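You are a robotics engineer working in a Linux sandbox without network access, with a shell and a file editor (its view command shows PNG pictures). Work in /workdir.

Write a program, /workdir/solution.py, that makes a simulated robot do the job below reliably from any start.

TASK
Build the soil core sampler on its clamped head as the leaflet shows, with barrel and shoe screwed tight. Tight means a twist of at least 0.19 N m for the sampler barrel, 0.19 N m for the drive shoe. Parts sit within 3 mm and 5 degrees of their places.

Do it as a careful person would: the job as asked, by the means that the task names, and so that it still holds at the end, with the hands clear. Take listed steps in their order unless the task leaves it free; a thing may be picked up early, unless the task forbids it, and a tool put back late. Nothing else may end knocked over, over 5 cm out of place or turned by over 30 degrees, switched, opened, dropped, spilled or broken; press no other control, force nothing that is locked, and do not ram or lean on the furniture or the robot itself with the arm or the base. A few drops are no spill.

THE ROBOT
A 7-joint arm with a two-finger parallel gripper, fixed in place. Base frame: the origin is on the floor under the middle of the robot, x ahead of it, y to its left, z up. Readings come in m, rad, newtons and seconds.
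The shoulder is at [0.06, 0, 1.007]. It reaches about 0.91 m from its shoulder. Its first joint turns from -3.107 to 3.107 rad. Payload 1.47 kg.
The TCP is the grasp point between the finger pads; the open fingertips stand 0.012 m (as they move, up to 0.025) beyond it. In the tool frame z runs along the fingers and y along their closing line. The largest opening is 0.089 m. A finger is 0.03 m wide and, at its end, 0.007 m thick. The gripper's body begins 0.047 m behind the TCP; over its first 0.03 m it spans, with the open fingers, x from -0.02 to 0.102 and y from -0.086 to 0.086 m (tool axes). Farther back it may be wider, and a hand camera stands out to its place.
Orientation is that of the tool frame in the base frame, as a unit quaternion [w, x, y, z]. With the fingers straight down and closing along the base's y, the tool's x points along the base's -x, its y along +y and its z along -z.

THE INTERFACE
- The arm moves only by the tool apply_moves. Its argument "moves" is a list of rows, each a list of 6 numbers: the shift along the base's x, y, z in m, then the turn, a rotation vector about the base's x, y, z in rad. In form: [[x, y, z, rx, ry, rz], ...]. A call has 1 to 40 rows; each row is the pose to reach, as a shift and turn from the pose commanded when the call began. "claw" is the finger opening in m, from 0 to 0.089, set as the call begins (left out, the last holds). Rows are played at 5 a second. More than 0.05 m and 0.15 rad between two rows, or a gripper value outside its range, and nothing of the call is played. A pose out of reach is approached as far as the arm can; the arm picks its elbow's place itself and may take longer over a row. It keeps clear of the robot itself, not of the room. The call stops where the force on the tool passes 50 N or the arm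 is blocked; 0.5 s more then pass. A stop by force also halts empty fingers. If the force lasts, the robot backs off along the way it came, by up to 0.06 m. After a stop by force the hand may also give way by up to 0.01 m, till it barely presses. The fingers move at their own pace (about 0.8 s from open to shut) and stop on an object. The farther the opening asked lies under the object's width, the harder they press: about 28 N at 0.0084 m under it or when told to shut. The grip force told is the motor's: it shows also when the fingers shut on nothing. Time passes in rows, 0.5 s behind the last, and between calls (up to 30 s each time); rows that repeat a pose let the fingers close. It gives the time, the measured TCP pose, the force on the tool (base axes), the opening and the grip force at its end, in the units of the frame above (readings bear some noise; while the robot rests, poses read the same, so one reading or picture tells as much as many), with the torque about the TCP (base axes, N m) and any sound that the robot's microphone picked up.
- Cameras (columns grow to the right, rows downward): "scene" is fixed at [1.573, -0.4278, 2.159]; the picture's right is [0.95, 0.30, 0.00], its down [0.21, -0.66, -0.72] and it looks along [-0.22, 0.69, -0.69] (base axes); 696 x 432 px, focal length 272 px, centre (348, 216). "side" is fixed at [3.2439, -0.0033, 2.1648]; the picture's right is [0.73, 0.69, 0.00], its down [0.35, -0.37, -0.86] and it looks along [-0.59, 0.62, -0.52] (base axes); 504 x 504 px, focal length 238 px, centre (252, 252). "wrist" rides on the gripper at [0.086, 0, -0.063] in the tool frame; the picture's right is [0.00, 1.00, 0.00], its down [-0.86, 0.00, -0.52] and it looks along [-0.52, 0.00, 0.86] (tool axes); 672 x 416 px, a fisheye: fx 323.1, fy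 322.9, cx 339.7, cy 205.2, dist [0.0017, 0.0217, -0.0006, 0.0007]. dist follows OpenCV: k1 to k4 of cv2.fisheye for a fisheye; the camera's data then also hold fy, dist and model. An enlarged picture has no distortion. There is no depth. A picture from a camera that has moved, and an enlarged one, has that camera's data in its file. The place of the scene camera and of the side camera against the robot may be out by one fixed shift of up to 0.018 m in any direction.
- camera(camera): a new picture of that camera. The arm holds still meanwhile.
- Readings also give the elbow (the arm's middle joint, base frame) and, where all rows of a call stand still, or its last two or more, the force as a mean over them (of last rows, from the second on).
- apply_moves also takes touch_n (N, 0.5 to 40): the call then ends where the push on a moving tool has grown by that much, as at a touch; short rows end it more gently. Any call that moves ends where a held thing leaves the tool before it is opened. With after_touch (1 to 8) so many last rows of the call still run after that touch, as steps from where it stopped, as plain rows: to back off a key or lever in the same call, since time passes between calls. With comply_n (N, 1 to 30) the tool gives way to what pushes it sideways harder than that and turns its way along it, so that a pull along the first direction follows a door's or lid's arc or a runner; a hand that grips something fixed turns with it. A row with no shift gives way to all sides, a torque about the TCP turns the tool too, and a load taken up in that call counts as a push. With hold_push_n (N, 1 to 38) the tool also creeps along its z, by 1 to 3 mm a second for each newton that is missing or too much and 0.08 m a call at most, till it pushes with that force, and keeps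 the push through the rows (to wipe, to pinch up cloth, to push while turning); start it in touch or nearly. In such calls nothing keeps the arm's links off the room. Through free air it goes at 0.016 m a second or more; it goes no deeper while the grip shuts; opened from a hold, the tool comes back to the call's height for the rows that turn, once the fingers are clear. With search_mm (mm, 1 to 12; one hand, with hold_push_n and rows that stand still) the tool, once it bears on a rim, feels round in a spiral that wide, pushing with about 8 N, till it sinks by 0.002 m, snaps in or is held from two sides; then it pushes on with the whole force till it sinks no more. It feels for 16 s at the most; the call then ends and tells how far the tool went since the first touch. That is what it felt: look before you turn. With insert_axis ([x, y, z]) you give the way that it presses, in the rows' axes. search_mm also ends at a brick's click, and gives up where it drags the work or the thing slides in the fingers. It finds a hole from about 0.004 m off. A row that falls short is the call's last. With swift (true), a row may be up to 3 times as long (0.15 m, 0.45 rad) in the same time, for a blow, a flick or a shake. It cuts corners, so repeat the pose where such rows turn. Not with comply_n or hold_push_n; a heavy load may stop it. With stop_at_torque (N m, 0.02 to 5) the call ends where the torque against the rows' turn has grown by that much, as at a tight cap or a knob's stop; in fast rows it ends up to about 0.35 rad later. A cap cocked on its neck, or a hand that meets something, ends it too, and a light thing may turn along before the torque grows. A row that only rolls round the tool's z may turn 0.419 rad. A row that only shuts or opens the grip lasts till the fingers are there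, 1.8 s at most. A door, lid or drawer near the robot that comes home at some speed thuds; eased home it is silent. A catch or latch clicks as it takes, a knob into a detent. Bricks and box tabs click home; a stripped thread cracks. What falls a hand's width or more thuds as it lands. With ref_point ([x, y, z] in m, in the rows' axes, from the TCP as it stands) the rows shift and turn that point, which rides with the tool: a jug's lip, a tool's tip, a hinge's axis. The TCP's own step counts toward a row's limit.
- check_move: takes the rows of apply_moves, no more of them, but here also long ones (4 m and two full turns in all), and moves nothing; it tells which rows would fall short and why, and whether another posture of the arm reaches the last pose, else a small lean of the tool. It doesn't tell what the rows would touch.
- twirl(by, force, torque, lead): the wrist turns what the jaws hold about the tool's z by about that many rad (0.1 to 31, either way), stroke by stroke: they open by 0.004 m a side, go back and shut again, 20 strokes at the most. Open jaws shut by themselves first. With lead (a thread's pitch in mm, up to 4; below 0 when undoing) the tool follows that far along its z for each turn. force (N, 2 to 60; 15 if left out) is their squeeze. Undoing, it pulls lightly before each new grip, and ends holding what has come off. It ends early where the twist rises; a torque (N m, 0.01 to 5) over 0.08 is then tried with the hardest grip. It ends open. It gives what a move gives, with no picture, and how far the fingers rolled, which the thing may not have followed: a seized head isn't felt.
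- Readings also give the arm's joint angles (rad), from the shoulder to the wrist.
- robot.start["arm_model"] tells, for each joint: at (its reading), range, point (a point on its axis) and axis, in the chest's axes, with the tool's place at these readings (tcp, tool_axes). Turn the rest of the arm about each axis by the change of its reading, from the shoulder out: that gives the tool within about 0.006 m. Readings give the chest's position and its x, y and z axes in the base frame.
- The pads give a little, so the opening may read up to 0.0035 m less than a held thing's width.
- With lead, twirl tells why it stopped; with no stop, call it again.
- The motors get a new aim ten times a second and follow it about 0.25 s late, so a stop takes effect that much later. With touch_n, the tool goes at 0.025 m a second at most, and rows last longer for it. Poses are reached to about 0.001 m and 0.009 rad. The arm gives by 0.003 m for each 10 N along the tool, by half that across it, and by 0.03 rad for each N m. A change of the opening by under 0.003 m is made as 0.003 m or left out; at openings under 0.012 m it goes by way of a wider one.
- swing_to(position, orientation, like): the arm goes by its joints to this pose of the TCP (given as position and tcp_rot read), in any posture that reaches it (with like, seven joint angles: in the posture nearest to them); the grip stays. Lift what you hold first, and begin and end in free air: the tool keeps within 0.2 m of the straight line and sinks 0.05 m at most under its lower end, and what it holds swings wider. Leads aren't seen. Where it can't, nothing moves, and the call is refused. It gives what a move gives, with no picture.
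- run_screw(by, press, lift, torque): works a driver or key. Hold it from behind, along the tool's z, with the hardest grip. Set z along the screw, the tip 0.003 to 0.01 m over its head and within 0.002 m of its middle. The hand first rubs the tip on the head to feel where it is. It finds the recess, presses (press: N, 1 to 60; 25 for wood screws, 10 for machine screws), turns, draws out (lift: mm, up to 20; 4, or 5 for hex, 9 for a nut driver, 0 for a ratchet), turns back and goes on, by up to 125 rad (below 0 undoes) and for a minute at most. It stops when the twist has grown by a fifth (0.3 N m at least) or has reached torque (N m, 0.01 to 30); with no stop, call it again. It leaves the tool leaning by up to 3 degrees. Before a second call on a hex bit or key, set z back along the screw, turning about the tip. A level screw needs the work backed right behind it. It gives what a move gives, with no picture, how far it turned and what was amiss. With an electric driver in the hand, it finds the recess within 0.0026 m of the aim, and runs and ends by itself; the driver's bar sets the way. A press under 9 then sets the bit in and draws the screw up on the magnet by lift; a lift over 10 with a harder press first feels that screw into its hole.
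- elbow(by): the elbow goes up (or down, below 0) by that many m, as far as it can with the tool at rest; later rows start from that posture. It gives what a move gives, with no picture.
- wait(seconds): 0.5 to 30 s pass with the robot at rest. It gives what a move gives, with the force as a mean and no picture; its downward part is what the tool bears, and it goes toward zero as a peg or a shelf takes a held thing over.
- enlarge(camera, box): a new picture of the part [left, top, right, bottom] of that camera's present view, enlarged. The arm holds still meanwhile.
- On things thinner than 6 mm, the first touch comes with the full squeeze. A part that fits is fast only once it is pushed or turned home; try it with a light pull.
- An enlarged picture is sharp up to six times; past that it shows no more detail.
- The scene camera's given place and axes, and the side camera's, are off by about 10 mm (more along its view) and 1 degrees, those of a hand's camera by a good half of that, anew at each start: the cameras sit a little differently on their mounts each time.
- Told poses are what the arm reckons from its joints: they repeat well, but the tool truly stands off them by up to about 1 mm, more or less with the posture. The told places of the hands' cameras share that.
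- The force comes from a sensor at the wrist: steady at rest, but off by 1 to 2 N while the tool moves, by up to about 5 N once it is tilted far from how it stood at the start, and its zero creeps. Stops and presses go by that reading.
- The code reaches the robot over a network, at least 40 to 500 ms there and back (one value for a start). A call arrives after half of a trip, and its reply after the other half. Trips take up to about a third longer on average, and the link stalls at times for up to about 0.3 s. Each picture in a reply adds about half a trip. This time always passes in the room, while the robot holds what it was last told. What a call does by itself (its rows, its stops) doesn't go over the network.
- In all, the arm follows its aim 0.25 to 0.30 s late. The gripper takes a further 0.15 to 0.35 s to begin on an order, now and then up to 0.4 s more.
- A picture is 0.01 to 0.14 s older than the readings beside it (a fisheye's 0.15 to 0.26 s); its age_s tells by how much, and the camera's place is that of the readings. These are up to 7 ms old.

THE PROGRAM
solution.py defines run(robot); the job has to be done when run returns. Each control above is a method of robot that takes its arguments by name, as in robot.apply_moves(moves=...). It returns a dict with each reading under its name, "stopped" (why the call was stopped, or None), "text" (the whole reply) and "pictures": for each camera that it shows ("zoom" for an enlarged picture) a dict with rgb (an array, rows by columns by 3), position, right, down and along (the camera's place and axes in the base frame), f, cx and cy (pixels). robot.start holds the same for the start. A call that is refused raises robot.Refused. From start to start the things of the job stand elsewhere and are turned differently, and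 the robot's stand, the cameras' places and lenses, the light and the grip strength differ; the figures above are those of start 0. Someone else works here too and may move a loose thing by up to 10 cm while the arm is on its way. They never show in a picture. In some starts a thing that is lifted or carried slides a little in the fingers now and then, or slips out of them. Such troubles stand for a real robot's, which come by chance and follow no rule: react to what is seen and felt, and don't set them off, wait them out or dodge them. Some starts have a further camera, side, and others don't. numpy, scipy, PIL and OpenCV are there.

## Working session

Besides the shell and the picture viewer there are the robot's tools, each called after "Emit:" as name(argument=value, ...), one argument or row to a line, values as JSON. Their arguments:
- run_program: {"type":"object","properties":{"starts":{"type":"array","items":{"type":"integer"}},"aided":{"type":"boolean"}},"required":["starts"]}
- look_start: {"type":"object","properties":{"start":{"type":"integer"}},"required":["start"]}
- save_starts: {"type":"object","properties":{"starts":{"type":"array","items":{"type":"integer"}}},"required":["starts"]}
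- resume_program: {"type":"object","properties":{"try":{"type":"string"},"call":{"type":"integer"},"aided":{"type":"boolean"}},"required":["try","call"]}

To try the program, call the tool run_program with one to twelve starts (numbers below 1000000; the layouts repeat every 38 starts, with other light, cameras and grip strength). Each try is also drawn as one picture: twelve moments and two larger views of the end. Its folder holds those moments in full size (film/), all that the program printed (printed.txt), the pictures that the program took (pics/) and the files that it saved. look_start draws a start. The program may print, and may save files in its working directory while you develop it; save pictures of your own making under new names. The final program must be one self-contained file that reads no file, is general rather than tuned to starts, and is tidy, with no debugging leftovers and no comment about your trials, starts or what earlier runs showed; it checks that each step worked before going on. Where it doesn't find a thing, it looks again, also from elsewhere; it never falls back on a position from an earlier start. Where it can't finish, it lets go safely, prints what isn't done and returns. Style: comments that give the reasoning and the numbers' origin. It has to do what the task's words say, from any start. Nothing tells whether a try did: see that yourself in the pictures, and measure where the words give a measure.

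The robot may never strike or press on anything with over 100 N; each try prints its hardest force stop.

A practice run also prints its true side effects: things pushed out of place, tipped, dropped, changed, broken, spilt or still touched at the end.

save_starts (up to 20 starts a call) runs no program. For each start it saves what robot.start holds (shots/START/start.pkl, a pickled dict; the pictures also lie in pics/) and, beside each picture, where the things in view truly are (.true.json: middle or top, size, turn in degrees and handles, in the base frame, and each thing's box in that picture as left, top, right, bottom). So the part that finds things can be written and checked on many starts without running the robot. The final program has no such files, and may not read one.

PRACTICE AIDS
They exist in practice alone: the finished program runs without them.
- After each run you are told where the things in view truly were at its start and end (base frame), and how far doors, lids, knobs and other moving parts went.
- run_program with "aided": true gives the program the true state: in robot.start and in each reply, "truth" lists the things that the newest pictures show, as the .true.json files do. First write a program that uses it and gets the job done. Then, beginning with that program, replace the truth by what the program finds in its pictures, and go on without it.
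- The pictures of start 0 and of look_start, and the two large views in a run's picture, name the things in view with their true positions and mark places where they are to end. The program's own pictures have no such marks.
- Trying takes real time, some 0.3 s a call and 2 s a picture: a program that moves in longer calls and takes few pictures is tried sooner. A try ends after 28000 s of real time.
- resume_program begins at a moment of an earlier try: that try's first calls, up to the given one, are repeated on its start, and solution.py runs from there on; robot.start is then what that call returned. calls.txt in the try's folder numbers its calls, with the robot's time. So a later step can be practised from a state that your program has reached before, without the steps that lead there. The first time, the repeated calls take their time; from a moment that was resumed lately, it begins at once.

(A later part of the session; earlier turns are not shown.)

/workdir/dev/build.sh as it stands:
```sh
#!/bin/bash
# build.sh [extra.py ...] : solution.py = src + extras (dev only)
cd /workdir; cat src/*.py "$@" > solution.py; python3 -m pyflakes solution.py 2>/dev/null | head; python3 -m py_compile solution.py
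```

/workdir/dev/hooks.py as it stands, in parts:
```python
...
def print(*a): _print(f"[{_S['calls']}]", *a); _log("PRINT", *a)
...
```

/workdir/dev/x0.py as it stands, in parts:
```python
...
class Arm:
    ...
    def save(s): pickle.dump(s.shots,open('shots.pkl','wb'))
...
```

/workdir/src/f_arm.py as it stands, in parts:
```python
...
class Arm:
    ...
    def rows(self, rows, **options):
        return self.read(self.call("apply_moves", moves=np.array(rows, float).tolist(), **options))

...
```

View /tmp/m.png

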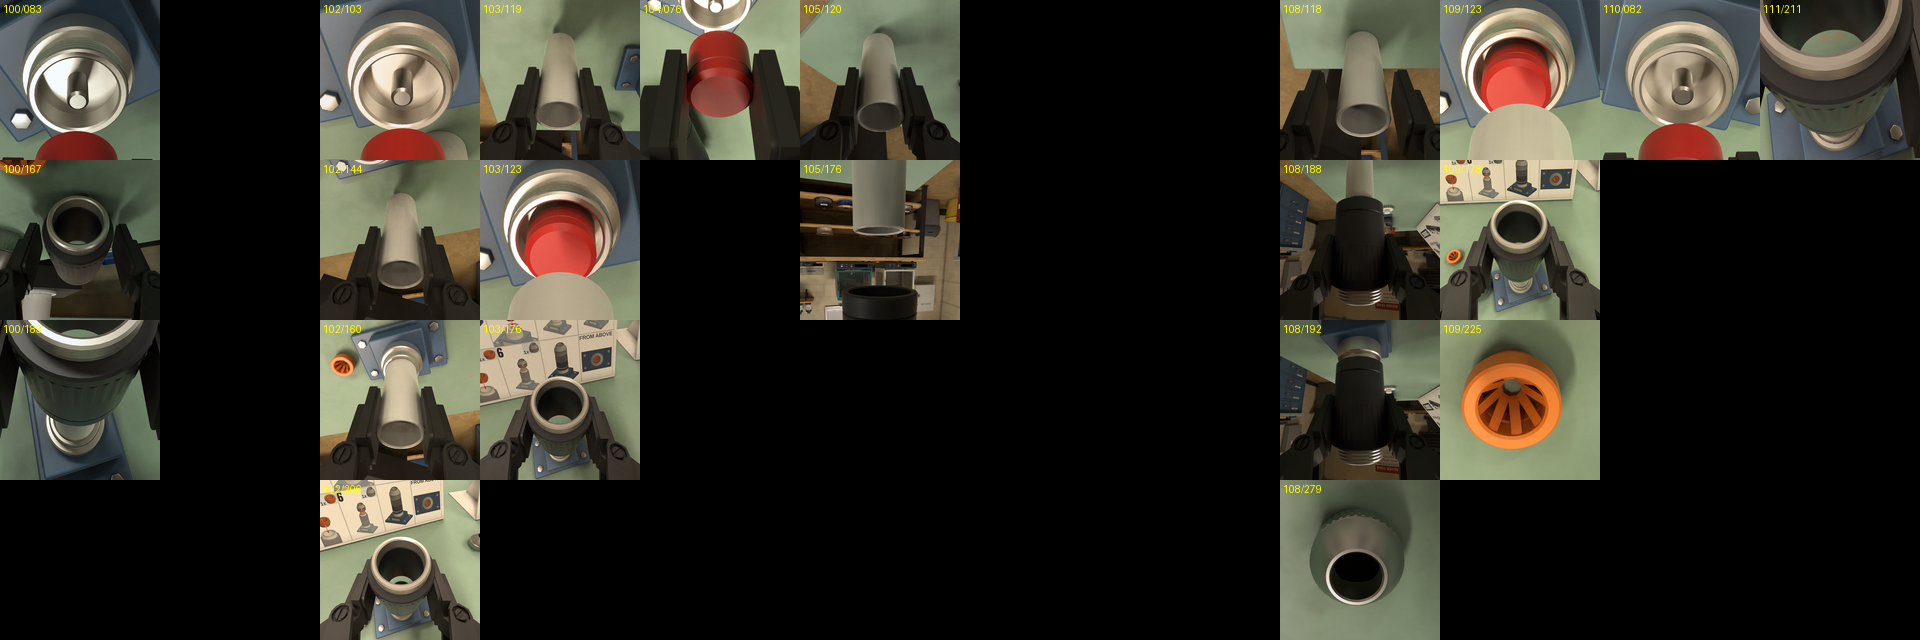

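```bash
cd /workdir && cat > dev/seats.py <<'EOF'
# seats.py RUN first last : the pictures in which each part was checked in its seat -> /tmp/m.png
import sys, json, glob
from PIL import Image, ImageDraw
run, a, b = sys.argv[1], int(sys.argv[2]), int(sys.argv[3]); S = 160; rows = []
for s in range(a, b + 1):
    d = f"runs/{run}_start{s}"; kind = {int(l.split()[0]): l.split()[-1] for l in open(d + "/calls.txt") if l[0].isdigit()}
    files = sorted(glob.glob(d + "/pics/*_zoom.png")); ns = [n for n in sorted(kind) if kind[n] == "enlarge"]
    assert len(files) == len(ns), (s, len(files), len(ns))
    cams = [json.load(open(f[:-3] + "json")) for f in files]
    # the last close picture before the camera goes back up to a station, or of the whole try
    pics = [f for i, f in enumerate(files) if ns[i] > 50 and cams[i]["position"][2] < 1.12
            and (i + 1 == len(files) or cams[i + 1]["position"][2] > 1.14)]
    rows.append((s, pics))
m = Image.new("RGB", (S * len(rows), S * max(len(p) for _, p in rows)))
for i, (s, pics) in enumerate(rows):
    for j, f in enumerate(pics):
        im = Image.open(f).convert("RGB").resize((S, S), Image.LANCZOS); ImageDraw.Draw(im).text((3, 3), f"{s}/{f[-12:-9]}", fill="yellow"); m.paste(im, (i * S, j * S))
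m.save("/tmp/m.png"); print(m.size)
EOF
python3 dev/seats.py 023 100 111
```

```text
(1920, 1120)
```

View /tmp/m.png

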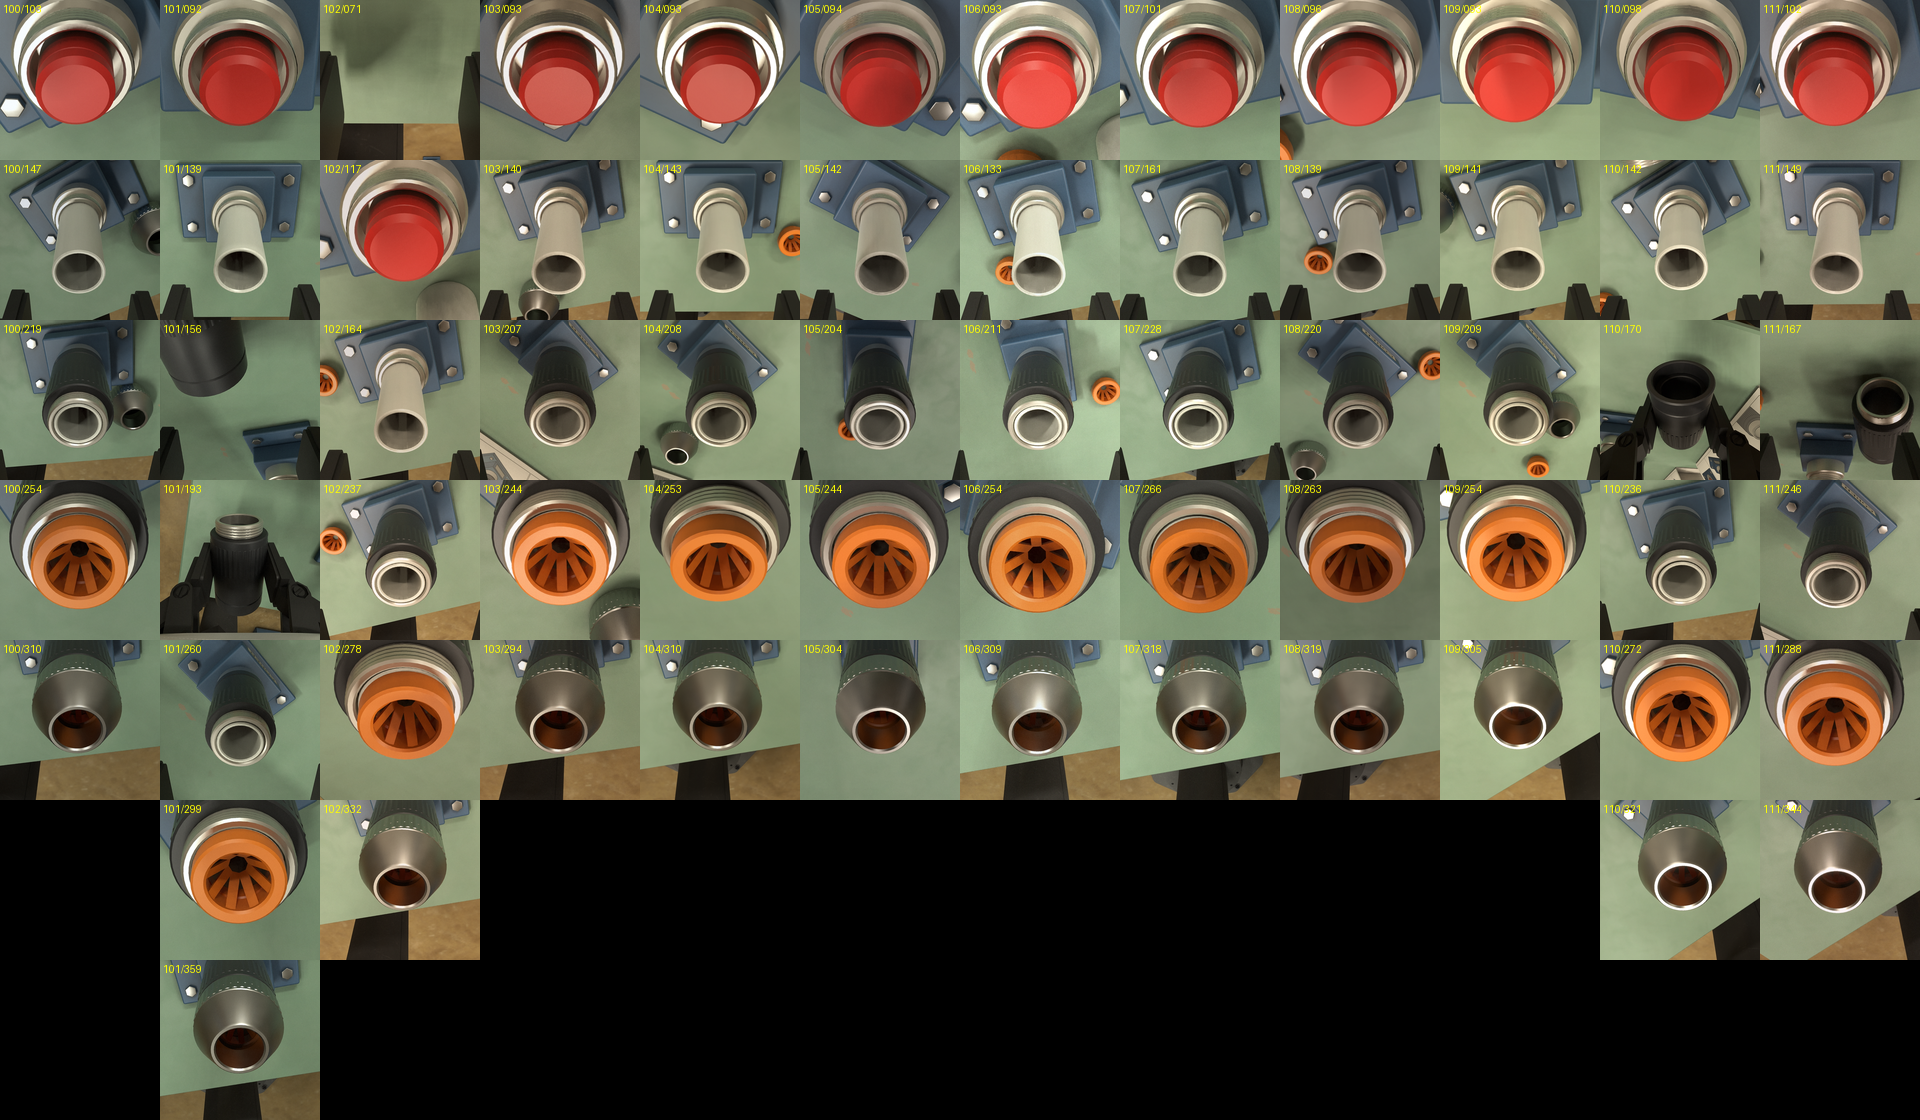

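```bash
cd /workdir && dev/build.sh dev/hooks.py dev/drops.py
```

```text
(no output)
```

Emit:
run_program(
  starts=[112,113,114,115,116,117,118,119],
  aided=true,
)

```text
start 112: the program ran to its end; ended at 1578 s after 782 calls; force stops 0; side effects: corer shoe on the floor; picture: runs/024_start112/film.png
truly, at the start (base frame, m): ejector piston middle [0.524, 0.317, 0.752], turned 157.0 degrees; core liner middle [0.596, 0.224, 0.78], turned 136.0 degrees; core catcher middle [0.555, 0.401, 0.748], turned 47.0 degrees; sampler barrel middle [0.795, 0.201, 0.763], turned 133.0 degrees; drive shoe middle [0.639, 0.119, 0.759], turned 30.0 degrees
truly, at the end (base frame, m): core liner middle [0.626, 0.266, 0.822], turned 141.0 degrees; core catcher middle [0.626, 0.266, 0.863], turned -44.0 degrees; sampler barrel middle [0.626, 0.265, 0.822], turned 9.0 degrees; drive shoe middle [-1.511, -0.439, 0.023], turned 145.0 degrees
[70] ejector piston: DROP plate
[137]   true [25.0, -40.0, 20.0] tilt 0 found ('Propped', False, [-0.7, 0.5, 0.8], 0)
[162] ejector piston: in place
[187] core liner: DROP 0
[241]   true [1.0, -0.0, 82.0] tilt 0 found ('Propped', True, [0.3, -0.0, -0.0], 1)
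[242] core liner: in place
[269] sampler barrel: DROP plate
[283]   true [-74.0, 79.0, 24.0] tilt 90 found ('Pose', False, [-0.3, 0.5, -1.0], 90)
[336] sampler barrel: in place
[359] core catcher: there is no room to set it down
[383]   true [-158.0, 61.0, 8.0] tilt 0 found ('Pose', False, [-1.3, -0.1, -0.4], 0)
[395] core catcher: it has left the fingers
[408]   true [-131.0, 41.0, 8.0] tilt 0 found ('Pose', False, [-0.8, 0.1, -0.8], 0)
[439] core catcher: in place
[465] drive shoe: DROP 4
[524]   true [-2136.0, -704.0, -717.0] tilt 90 found None
[528] drive shoe: it is nowhere to be seen
[582]   true [-2136.0, -704.0, -717.0] tilt 90 found None
[586] drive shoe: it is nowhere to be seen
[647]   true [-2136.0, -704.0, -717.0] tilt 90 found None
[651] drive shoe: it is nowhere to be seen
[709]   true [-2136.0, -704.0, -717.0] tilt 90 found None
[713] drive shoe: it is nowhere to be seen
[775]   true [-2136.0, -704.0, -717.0] tilt 90 found None
[779] drive shoe: it is nowhere to be seen
[782] Not done: drive shoe
t=1578.3 calls=782 pics=306 cpu=866

start 113: the program ran to its end; ended at 1679 s after 793 calls; force stops 0; side effects: corer shoe on the floor; picture: runs/024_start113/film.png
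truly, at the start (base frame, m): ejector piston middle [0.574, 0.358, 0.752], turned 147.0 degrees; core liner middle [0.548, 0.211, 0.78], turned 120.0 degrees; core catcher middle [0.543, 0.135, 0.748], turned -79.0 degrees; sampler barrel middle [0.769, 0.199, 0.763], turned -51.0 degrees; drive shoe middle [0.633, 0.165, 0.759], turned 91.0 degrees; thumb nut middle [0.835, -0.015, 0.805], turned -45.0 degrees; idler middle [0.764, 0.085, 0.751], turned -37.0 degrees
truly, at the end (base frame, m): ejector piston middle [0.52, 0.301, 0.794], turned 146.0 degrees; core liner middle [0.52, 0.3, 0.822], turned 123.0 degrees; core catcher middle [0.52, 0.3, 0.863], turned -119.0 degrees; sampler barrel middle [0.52, 0.301, 0.822], turned -164.0 degrees; drive shoe middle [-0.192, 1.046, 0.022], turned 54.0 degrees
[71] ejector piston: DROP plate
[134]   true [-33.0, 39.0, 20.0] tilt 0 found ('Propped', False, [1.3, -0.2, 0.0], 0)
[158] ejector piston: in place
[185] core liner: DROP 2
[238]   true [-1.0, 0.0, 82.0] tilt 0 found ('Propped', True, [1.0, -0.8, 0.9], 0)
[239] core liner: in place
[254] sampler barrel: it isn't where it was
[283] sampler barrel: there is no room to set it down
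[303]   true [-120.0, 99.0, 24.0] tilt 90 found ('Pose', False, [0.2, 0.6, 0.4], 90)
[365] sampler barrel: in place
[393] core catcher: DROP 3
[434]   true [0.0, -2.0, 128.0] tilt 53 found ('Propped', False, [1.2, 0.4, 1.1], 51)
[462] core catcher: in place
[488] drive shoe: DROP 4
[534]   true [-713.0, 745.0, -718.0] tilt 119 found None
[538] drive shoe: it is nowhere to be seen
[586]   true [-713.0, 745.0, -718.0] tilt 119 found None
[590] drive shoe: it is nowhere to be seen
[638]   true [-713.0, 745.0, -718.0] tilt 119 found ('Propped', True, [712.7, -745.7, 829.3], 2)
[639] drive shoe: it isn't in its seat
[685]   true [-713.0, 745.0, -718.0] tilt 119 found None
[689] drive shoe: it is nowhere to be seen
[736]   true [-713.0, 745.0, -718.0] tilt 119 found None
[740] drive shoe: it is nowhere to be seen
[786]   true [-713.0, 745.0, -718.0] tilt 119 found None
[790] drive shoe: it is nowhere to be seen
[793] Not done: drive shoe
t=1679.1 calls=793 pics=311 cpu=634

start 114: the program ran to its end; ended at 1089 s after 532 calls; force stops 0; side effects: none; picture: runs/024_start114/film.png
truly, at the start (base frame, m): ejector piston middle [0.547, 0.385, 0.752], turned 26.0 degrees; core liner middle [0.55, 0.27, 0.78], turned 27.0 degrees; core catcher middle [0.733, 0.19, 0.748], turned 134.0 degrees; sampler barrel middle [0.747, 0.333, 0.763], turned 19.0 degrees; drive shoe middle [0.695, 0.104, 0.759], turned 132.0 degrees
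truly, at the end (base frame, m): core liner middle [0.626, 0.266, 0.822], turned -3.0 degrees; core catcher middle [0.626, 0.266, 0.863], turned 65.0 degrees; sampler barrel middle [0.626, 0.265, 0.822], turned 26.0 degrees; drive shoe middle [0.626, 0.265, 0.871], turned 153.0 degrees
[58] ejector piston: it isn't where it was
[91] ejector piston: DROP 37
[105]   true [19.0, 87.0, 12.0] tilt 0 found ('Pose', False, [-0.8, 0.8, 0.1], 0)
[135] ejector piston: in place
[159] core liner: DROP plate
[172]   true [-43.0, 27.0, 48.0] tilt 0 found ('Pose', False, [0.1, 0.1, -2.6], 0)
[202] core liner: in place
[265] sampler barrel: DROP plate
[278]   true [-85.0, 49.0, 24.0] tilt 90 found ('Pose', False, [-0.7, -0.3, -0.6], 90)
[331] sampler barrel: in place
[357] core catcher: DROP 8
[402]   true [2.0, -1.0, 128.0] tilt 45 found ('Propped', False, [-1.5, 0.2, -0.4], 45)
[429] core catcher: in place
[455] drive shoe: DROP 0
[516]   true [1.0, -1.0, 137.0] tilt 0 found ('Propped', True, [-1.4, 0.2, 1.1], 0)
[530] drive shoe: in place
t=1088.9 calls=532 pics=161 cpu=156

start 115: the program ran to its end; ended at 900 s after 518 calls; force stops 0; side effects: none; picture: runs/024_start115/film.png
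truly, at the start (base frame, m): ejector piston middle [0.619, 0.224, 0.752], turned 3.0 degrees; core liner middle [0.501, 0.3, 0.78], turned -12.0 degrees; core catcher middle [0.491, 0.384, 0.748], turned 179.0 degrees; sampler barrel middle [0.446, 0.197, 0.763], turned 169.0 degrees; drive shoe middle [0.742, 0.038, 0.759], turned -100.0 degrees
truly, at the end (base frame, m): core liner middle [0.555, 0.194, 0.822], turned -17.0 degrees; core catcher middle [0.555, 0.194, 0.863], turned -125.0 degrees; sampler barrel middle [0.555, 0.195, 0.822], turned 1.0 degrees; drive shoe middle [0.555, 0.195, 0.871], turned -73.0 degrees; leaflet middle [0.776, 0.392, 0.873], turned -58.0 degrees
[68] ejector piston: DROP 9
[81]   true [121.0, 25.0, 12.0] tilt 0 found ('Pose', False, [1.4, -0.3, -0.5], 0)
[104] ejector piston: in place
[129] core liner: DROP 4
[182]   true [-1.0, 0.0, 82.0] tilt 0 found ('Propped', True, [0.1, 0.0, -0.0], 0)
[183] core liner: in place
[214] sampler barrel: DROP plate
[226]   true [-73.0, 64.0, 24.0] tilt 90 found ('Pose', False, [0.6, 0.2, -0.8], 90)
[293] sampler barrel: in place
[319] core catcher: DROP 2
[359]   true [-1.0, 2.0, 129.0] tilt 61 found ('Propped', False, [0.9, -0.3, -0.3], 61)
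[382] core catcher: in place
[404] drive shoe: it has left the fingers
[417]   true [155.0, -110.0, 19.0] tilt 0 found ('Pose', False, [0.5, -0.8, 0.3], 0)
[431] drive shoe: it has left the fingers
[444]   true [100.0, -68.0, 19.0] tilt 0 found ('Pose', False, [0.5, -1.0, 0.3], 0)
[461] drive shoe: it can't be made out in the fingers
[474]   true [109.0, -68.0, 19.0] tilt 0 found ('Pose', False, [0.3, -0.7, 0.1], 0)
[516] drive shoe: in place
t=899.9 calls=518 pics=162 cpu=90

start 116: the program ran to its end; ended at 1183 s after 580 calls; force stops 0; side effects: none; picture: runs/024_start116/film.png
truly, at the start (base frame, m): ejector piston middle [0.423, 0.356, 0.752], turned -44.0 degrees; core liner middle [0.385, 0.432, 0.78], turned 88.0 degrees; core catcher middle [0.524, 0.367, 0.748], turned -74.0 degrees; sampler barrel middle [0.672, 0.214, 0.763], turned -159.0 degrees; drive shoe middle [0.401, 0.233, 0.759], turned 174.0 degrees; leaflet middle [0.791, 0.469, 0.873], turned -48.0 degrees
truly, at the end (base frame, m): core liner middle [0.519, 0.3, 0.822], turned 74.0 degrees; core catcher middle [0.519, 0.3, 0.863], turned -32.0 degrees; sampler barrel middle [0.52, 0.301, 0.822], turned 56.0 degrees; drive shoe middle [0.52, 0.301, 0.871], turned 26.0 degrees
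[64] ejector piston: DROP 1
[116]   true [-2.0, 7.0, 63.0] tilt 45 found ('Propped', False, [1.7, 1.6, 1.9], 45)
[145] ejector piston: in place
[170] core liner: DROP 2
[221]   true [-1.0, -1.0, 82.0] tilt 0 found ('Propped', True, [1.3, 1.3, -0.2], 1)
[222] core liner: in place
[251] sampler barrel: DROP plate
[311]   true [-27.0, 62.0, 44.0] tilt 15 found ('Propped', False, [1.0, 0.9, 0.8], 15)
[357] sampler barrel: in place
[381] core catcher: DROP 7
[422]   true [-1.0, 0.0, 128.0] tilt 43 found ('Propped', False, [1.8, 0.8, 0.7], 43)
[455] core catcher: in place
[484] drive shoe: DROP 5
[501]   true [-85.0, -57.0, 22.0] tilt 119 found ('Pose', False, [1.5, 0.8, -0.2], 119)
[531]   true [-141.0, 99.0, 23.0] tilt 90 found ('Pose', False, [0.9, 0.7, 0.2], 90)
[578] drive shoe: in place
t=1182.9 calls=580 pics=202 cpu=360

start 117: the program ran to its end; ended at 1740 s after 846 calls; force stops 0; side effects: none; picture: runs/024_start117/film.png
truly, at the start (base frame, m): ejector piston middle [0.629, 0.226, 0.752], turned -40.0 degrees; core liner middle [0.501, 0.184, 0.78], turned 67.0 degrees; core catcher middle [0.484, 0.252, 0.748], turned -21.0 degrees; sampler barrel middle [0.648, 0.291, 0.763], turned 130.0 degrees; drive shoe middle [0.518, 0.417, 0.759], turned -28.0 degrees
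truly, at the end (base frame, m): core liner middle [0.52, 0.301, 0.822], turned 107.0 degrees; core catcher middle [0.52, 0.301, 0.863], turned -175.0 degrees; sampler barrel middle [0.52, 0.301, 0.822], turned 18.0 degrees
[70] ejector piston: DROP plate
[135]   true [-15.0, 44.0, 20.0] tilt 0 found ('Propped', False, [-1.0, 0.6, -0.1], 0)
[159] ejector piston: in place
[189] core liner: DROP plate
[201]   true [-25.0, 45.0, 48.0] tilt 0 found ('Pose', False, [0.5, 0.5, -2.9], 0)
[228] core liner: in place
[254] sampler barrel: DROP plate
[267]   true [71.0, -66.0, 24.0] tilt 90 found ('Pose', False, [0.3, 0.8, -1.1], 90)
[327] sampler barrel: in place
[361] core catcher: DROP plate
[420]   true [-37.0, 49.0, 13.0] tilt 32 found ('Propped', False, [-1.6, 1.0, -1.1], 32)
[445] core catcher: in place
[475] drive shoe: DROP 4
[525]   true [-90.0, 368.0, -712.0] tilt 119 found None
[529] drive shoe: it is nowhere to be seen
[577]   true [-90.0, 368.0, -712.0] tilt 119 found ('Propped', True, [90.4, -367.9, 822.5], 1)
[578] drive shoe: it isn't in its seat
[627]   true [-90.0, 368.0, -712.0] tilt 119 found None
[631] drive shoe: it is nowhere to be seen
[680]   true [-90.0, 368.0, -712.0] tilt 119 found None
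[684] drive shoe: it is nowhere to be seen
[735]   true [-90.0, 368.0, -712.0] tilt 119 found None
[739] drive shoe: it is nowhere to be seen
[789]   true [-90.0, 368.0, -712.0] tilt 119 found ('Propped', True, [89.6, -367.5, 823.5], 1)
[790] drive shoe: it isn't in its seat
[839]   true [-90.0, 368.0, -712.0] tilt 119 found None
[843] drive shoe: it is nowhere to be seen
[846] Not done: drive shoe
t=1739.7 calls=846 pics=342 cpu=872

start 118: the program ran to its end; ended at 1013 s after 563 calls; force stops 0; side effects: none; picture: runs/024_start118/film.png
truly, at the start (base frame, m): ejector piston middle [0.676, 0.371, 0.752], turned -39.0 degrees; core liner middle [0.704, 0.258, 0.78], turned -13.0 degrees; core catcher middle [0.533, 0.246, 0.748], turned -27.0 degrees; sampler barrel middle [0.804, 0.185, 0.763], turned 65.0 degrees; drive shoe middle [0.743, 0.083, 0.759], turned 135.0 degrees
truly, at the end (base frame, m): core liner middle [0.626, 0.266, 0.822], turned 92.0 degrees; core catcher middle [0.626, 0.266, 0.863], turned -29.0 degrees; sampler barrel middle [0.626, 0.265, 0.822], turned -85.0 degrees; drive shoe middle [0.626, 0.265, 0.871], turned 149.0 degrees
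[69] ejector piston: DROP 33
[88]   true [121.0, 191.0, 12.0] tilt 90 found ('Pose', False, [1.2, 0.3, 0.1], 90)
[128]   true [-165.0, 66.0, 12.0] tilt 90 found ('Pose', False, [4.4, -6.3, 1.3], 90)
[159] ejector piston: in place
[189] core liner: DROP plate
[207]   true [73.0, -61.0, 15.0] tilt 90 found ('Pose', False, [0.2, -0.1, 0.6], 90)
[236] core liner: in place
[265] sampler barrel: DROP 4
[317]   true [-1.0, -0.0, 88.0] tilt 0 found ('Propped', True, [1.0, -0.3, -1.0], 1)
[328] sampler barrel: in place
[354] core catcher: DROP 13
[407]   true [-13.0, -2.0, 130.0] tilt 0 found ('Propped', False, [-0.1, -0.8, -1.4], 0)
[436] core catcher: in place
[452] drive shoe: it isn't where it was
[485] drive shoe: DROP 7
[545]   true [-1.0, -0.0, 137.0] tilt 0 found ('Propped', True, [0.8, -1.1, 2.1], 0)
[561] drive shoe: in place
t=1012.9 calls=563 pics=191 cpu=241

start 119: the program ran to its end; ended at 1033 s after 569 calls; force stops 0; side effects: none; picture: runs/024_start119/film.png
truly, at the start (base frame, m): ejector piston middle [0.5, 0.243, 0.752], turned -176.0 degrees; core liner middle [0.301, 0.412, 0.78], turned 89.0 degrees; core catcher middle [0.523, 0.377, 0.748], turned -117.0 degrees; sampler barrel middle [0.603, 0.103, 0.763], turned 110.0 degrees; drive shoe middle [0.592, 0.438, 0.759], turned -53.0 degrees
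truly, at the end (base frame, m): core liner middle [0.52, 0.301, 0.822], turned 27.0 degrees; core catcher middle [0.52, 0.301, 0.863], turned -132.0 degrees; sampler barrel middle [0.52, 0.301, 0.822], turned -65.0 degrees; drive shoe middle [0.52, 0.301, 0.871], turned 2.0 degrees
[65] ejector piston: DROP plate
[132]   true [37.0, -29.0, 20.0] tilt 0 found ('Propped', False, [1.1, -1.2, 0.4], 0)
[161] ejector piston: in place
[187] core liner: DROP plate
[199]   true [-44.0, 26.0, 48.0] tilt 0 found ('Pose', False, [1.6, -2.5, -2.7], 0)
[223] core liner: in place
[249] sampler barrel: DROP plate
[262]   true [87.0, -52.0, 24.0] tilt 90 found ('Pose', False, [0.8, -2.1, -1.3], 90)
[325] sampler barrel: in place
[351] core catcher: DROP 0
[373]   true [-1.0, 1.0, 123.0] tilt 0 found ('Pose', False, [-91.4, 237.6, -107.9], 92)
[381] core catcher: it isn't where it was
[422]   true [-1.0, 1.0, 123.0] tilt 0 found ('Propped', True, [1.4, -1.6, 0.3], 0)
[423] core catcher: in place
[452] drive shoe: DROP 3
[464]   true [38.0, 236.0, 19.0] tilt 180 found ('Pose', False, [2.2, -1.6, 0.2], 180)
[505]   true [-118.0, 100.0, 24.0] tilt 90 found ('Pose', False, [2.3, -1.2, -0.2], 90)
[567] drive shoe: in place
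t=1032.6 calls=569 pics=180 cpu=182
```

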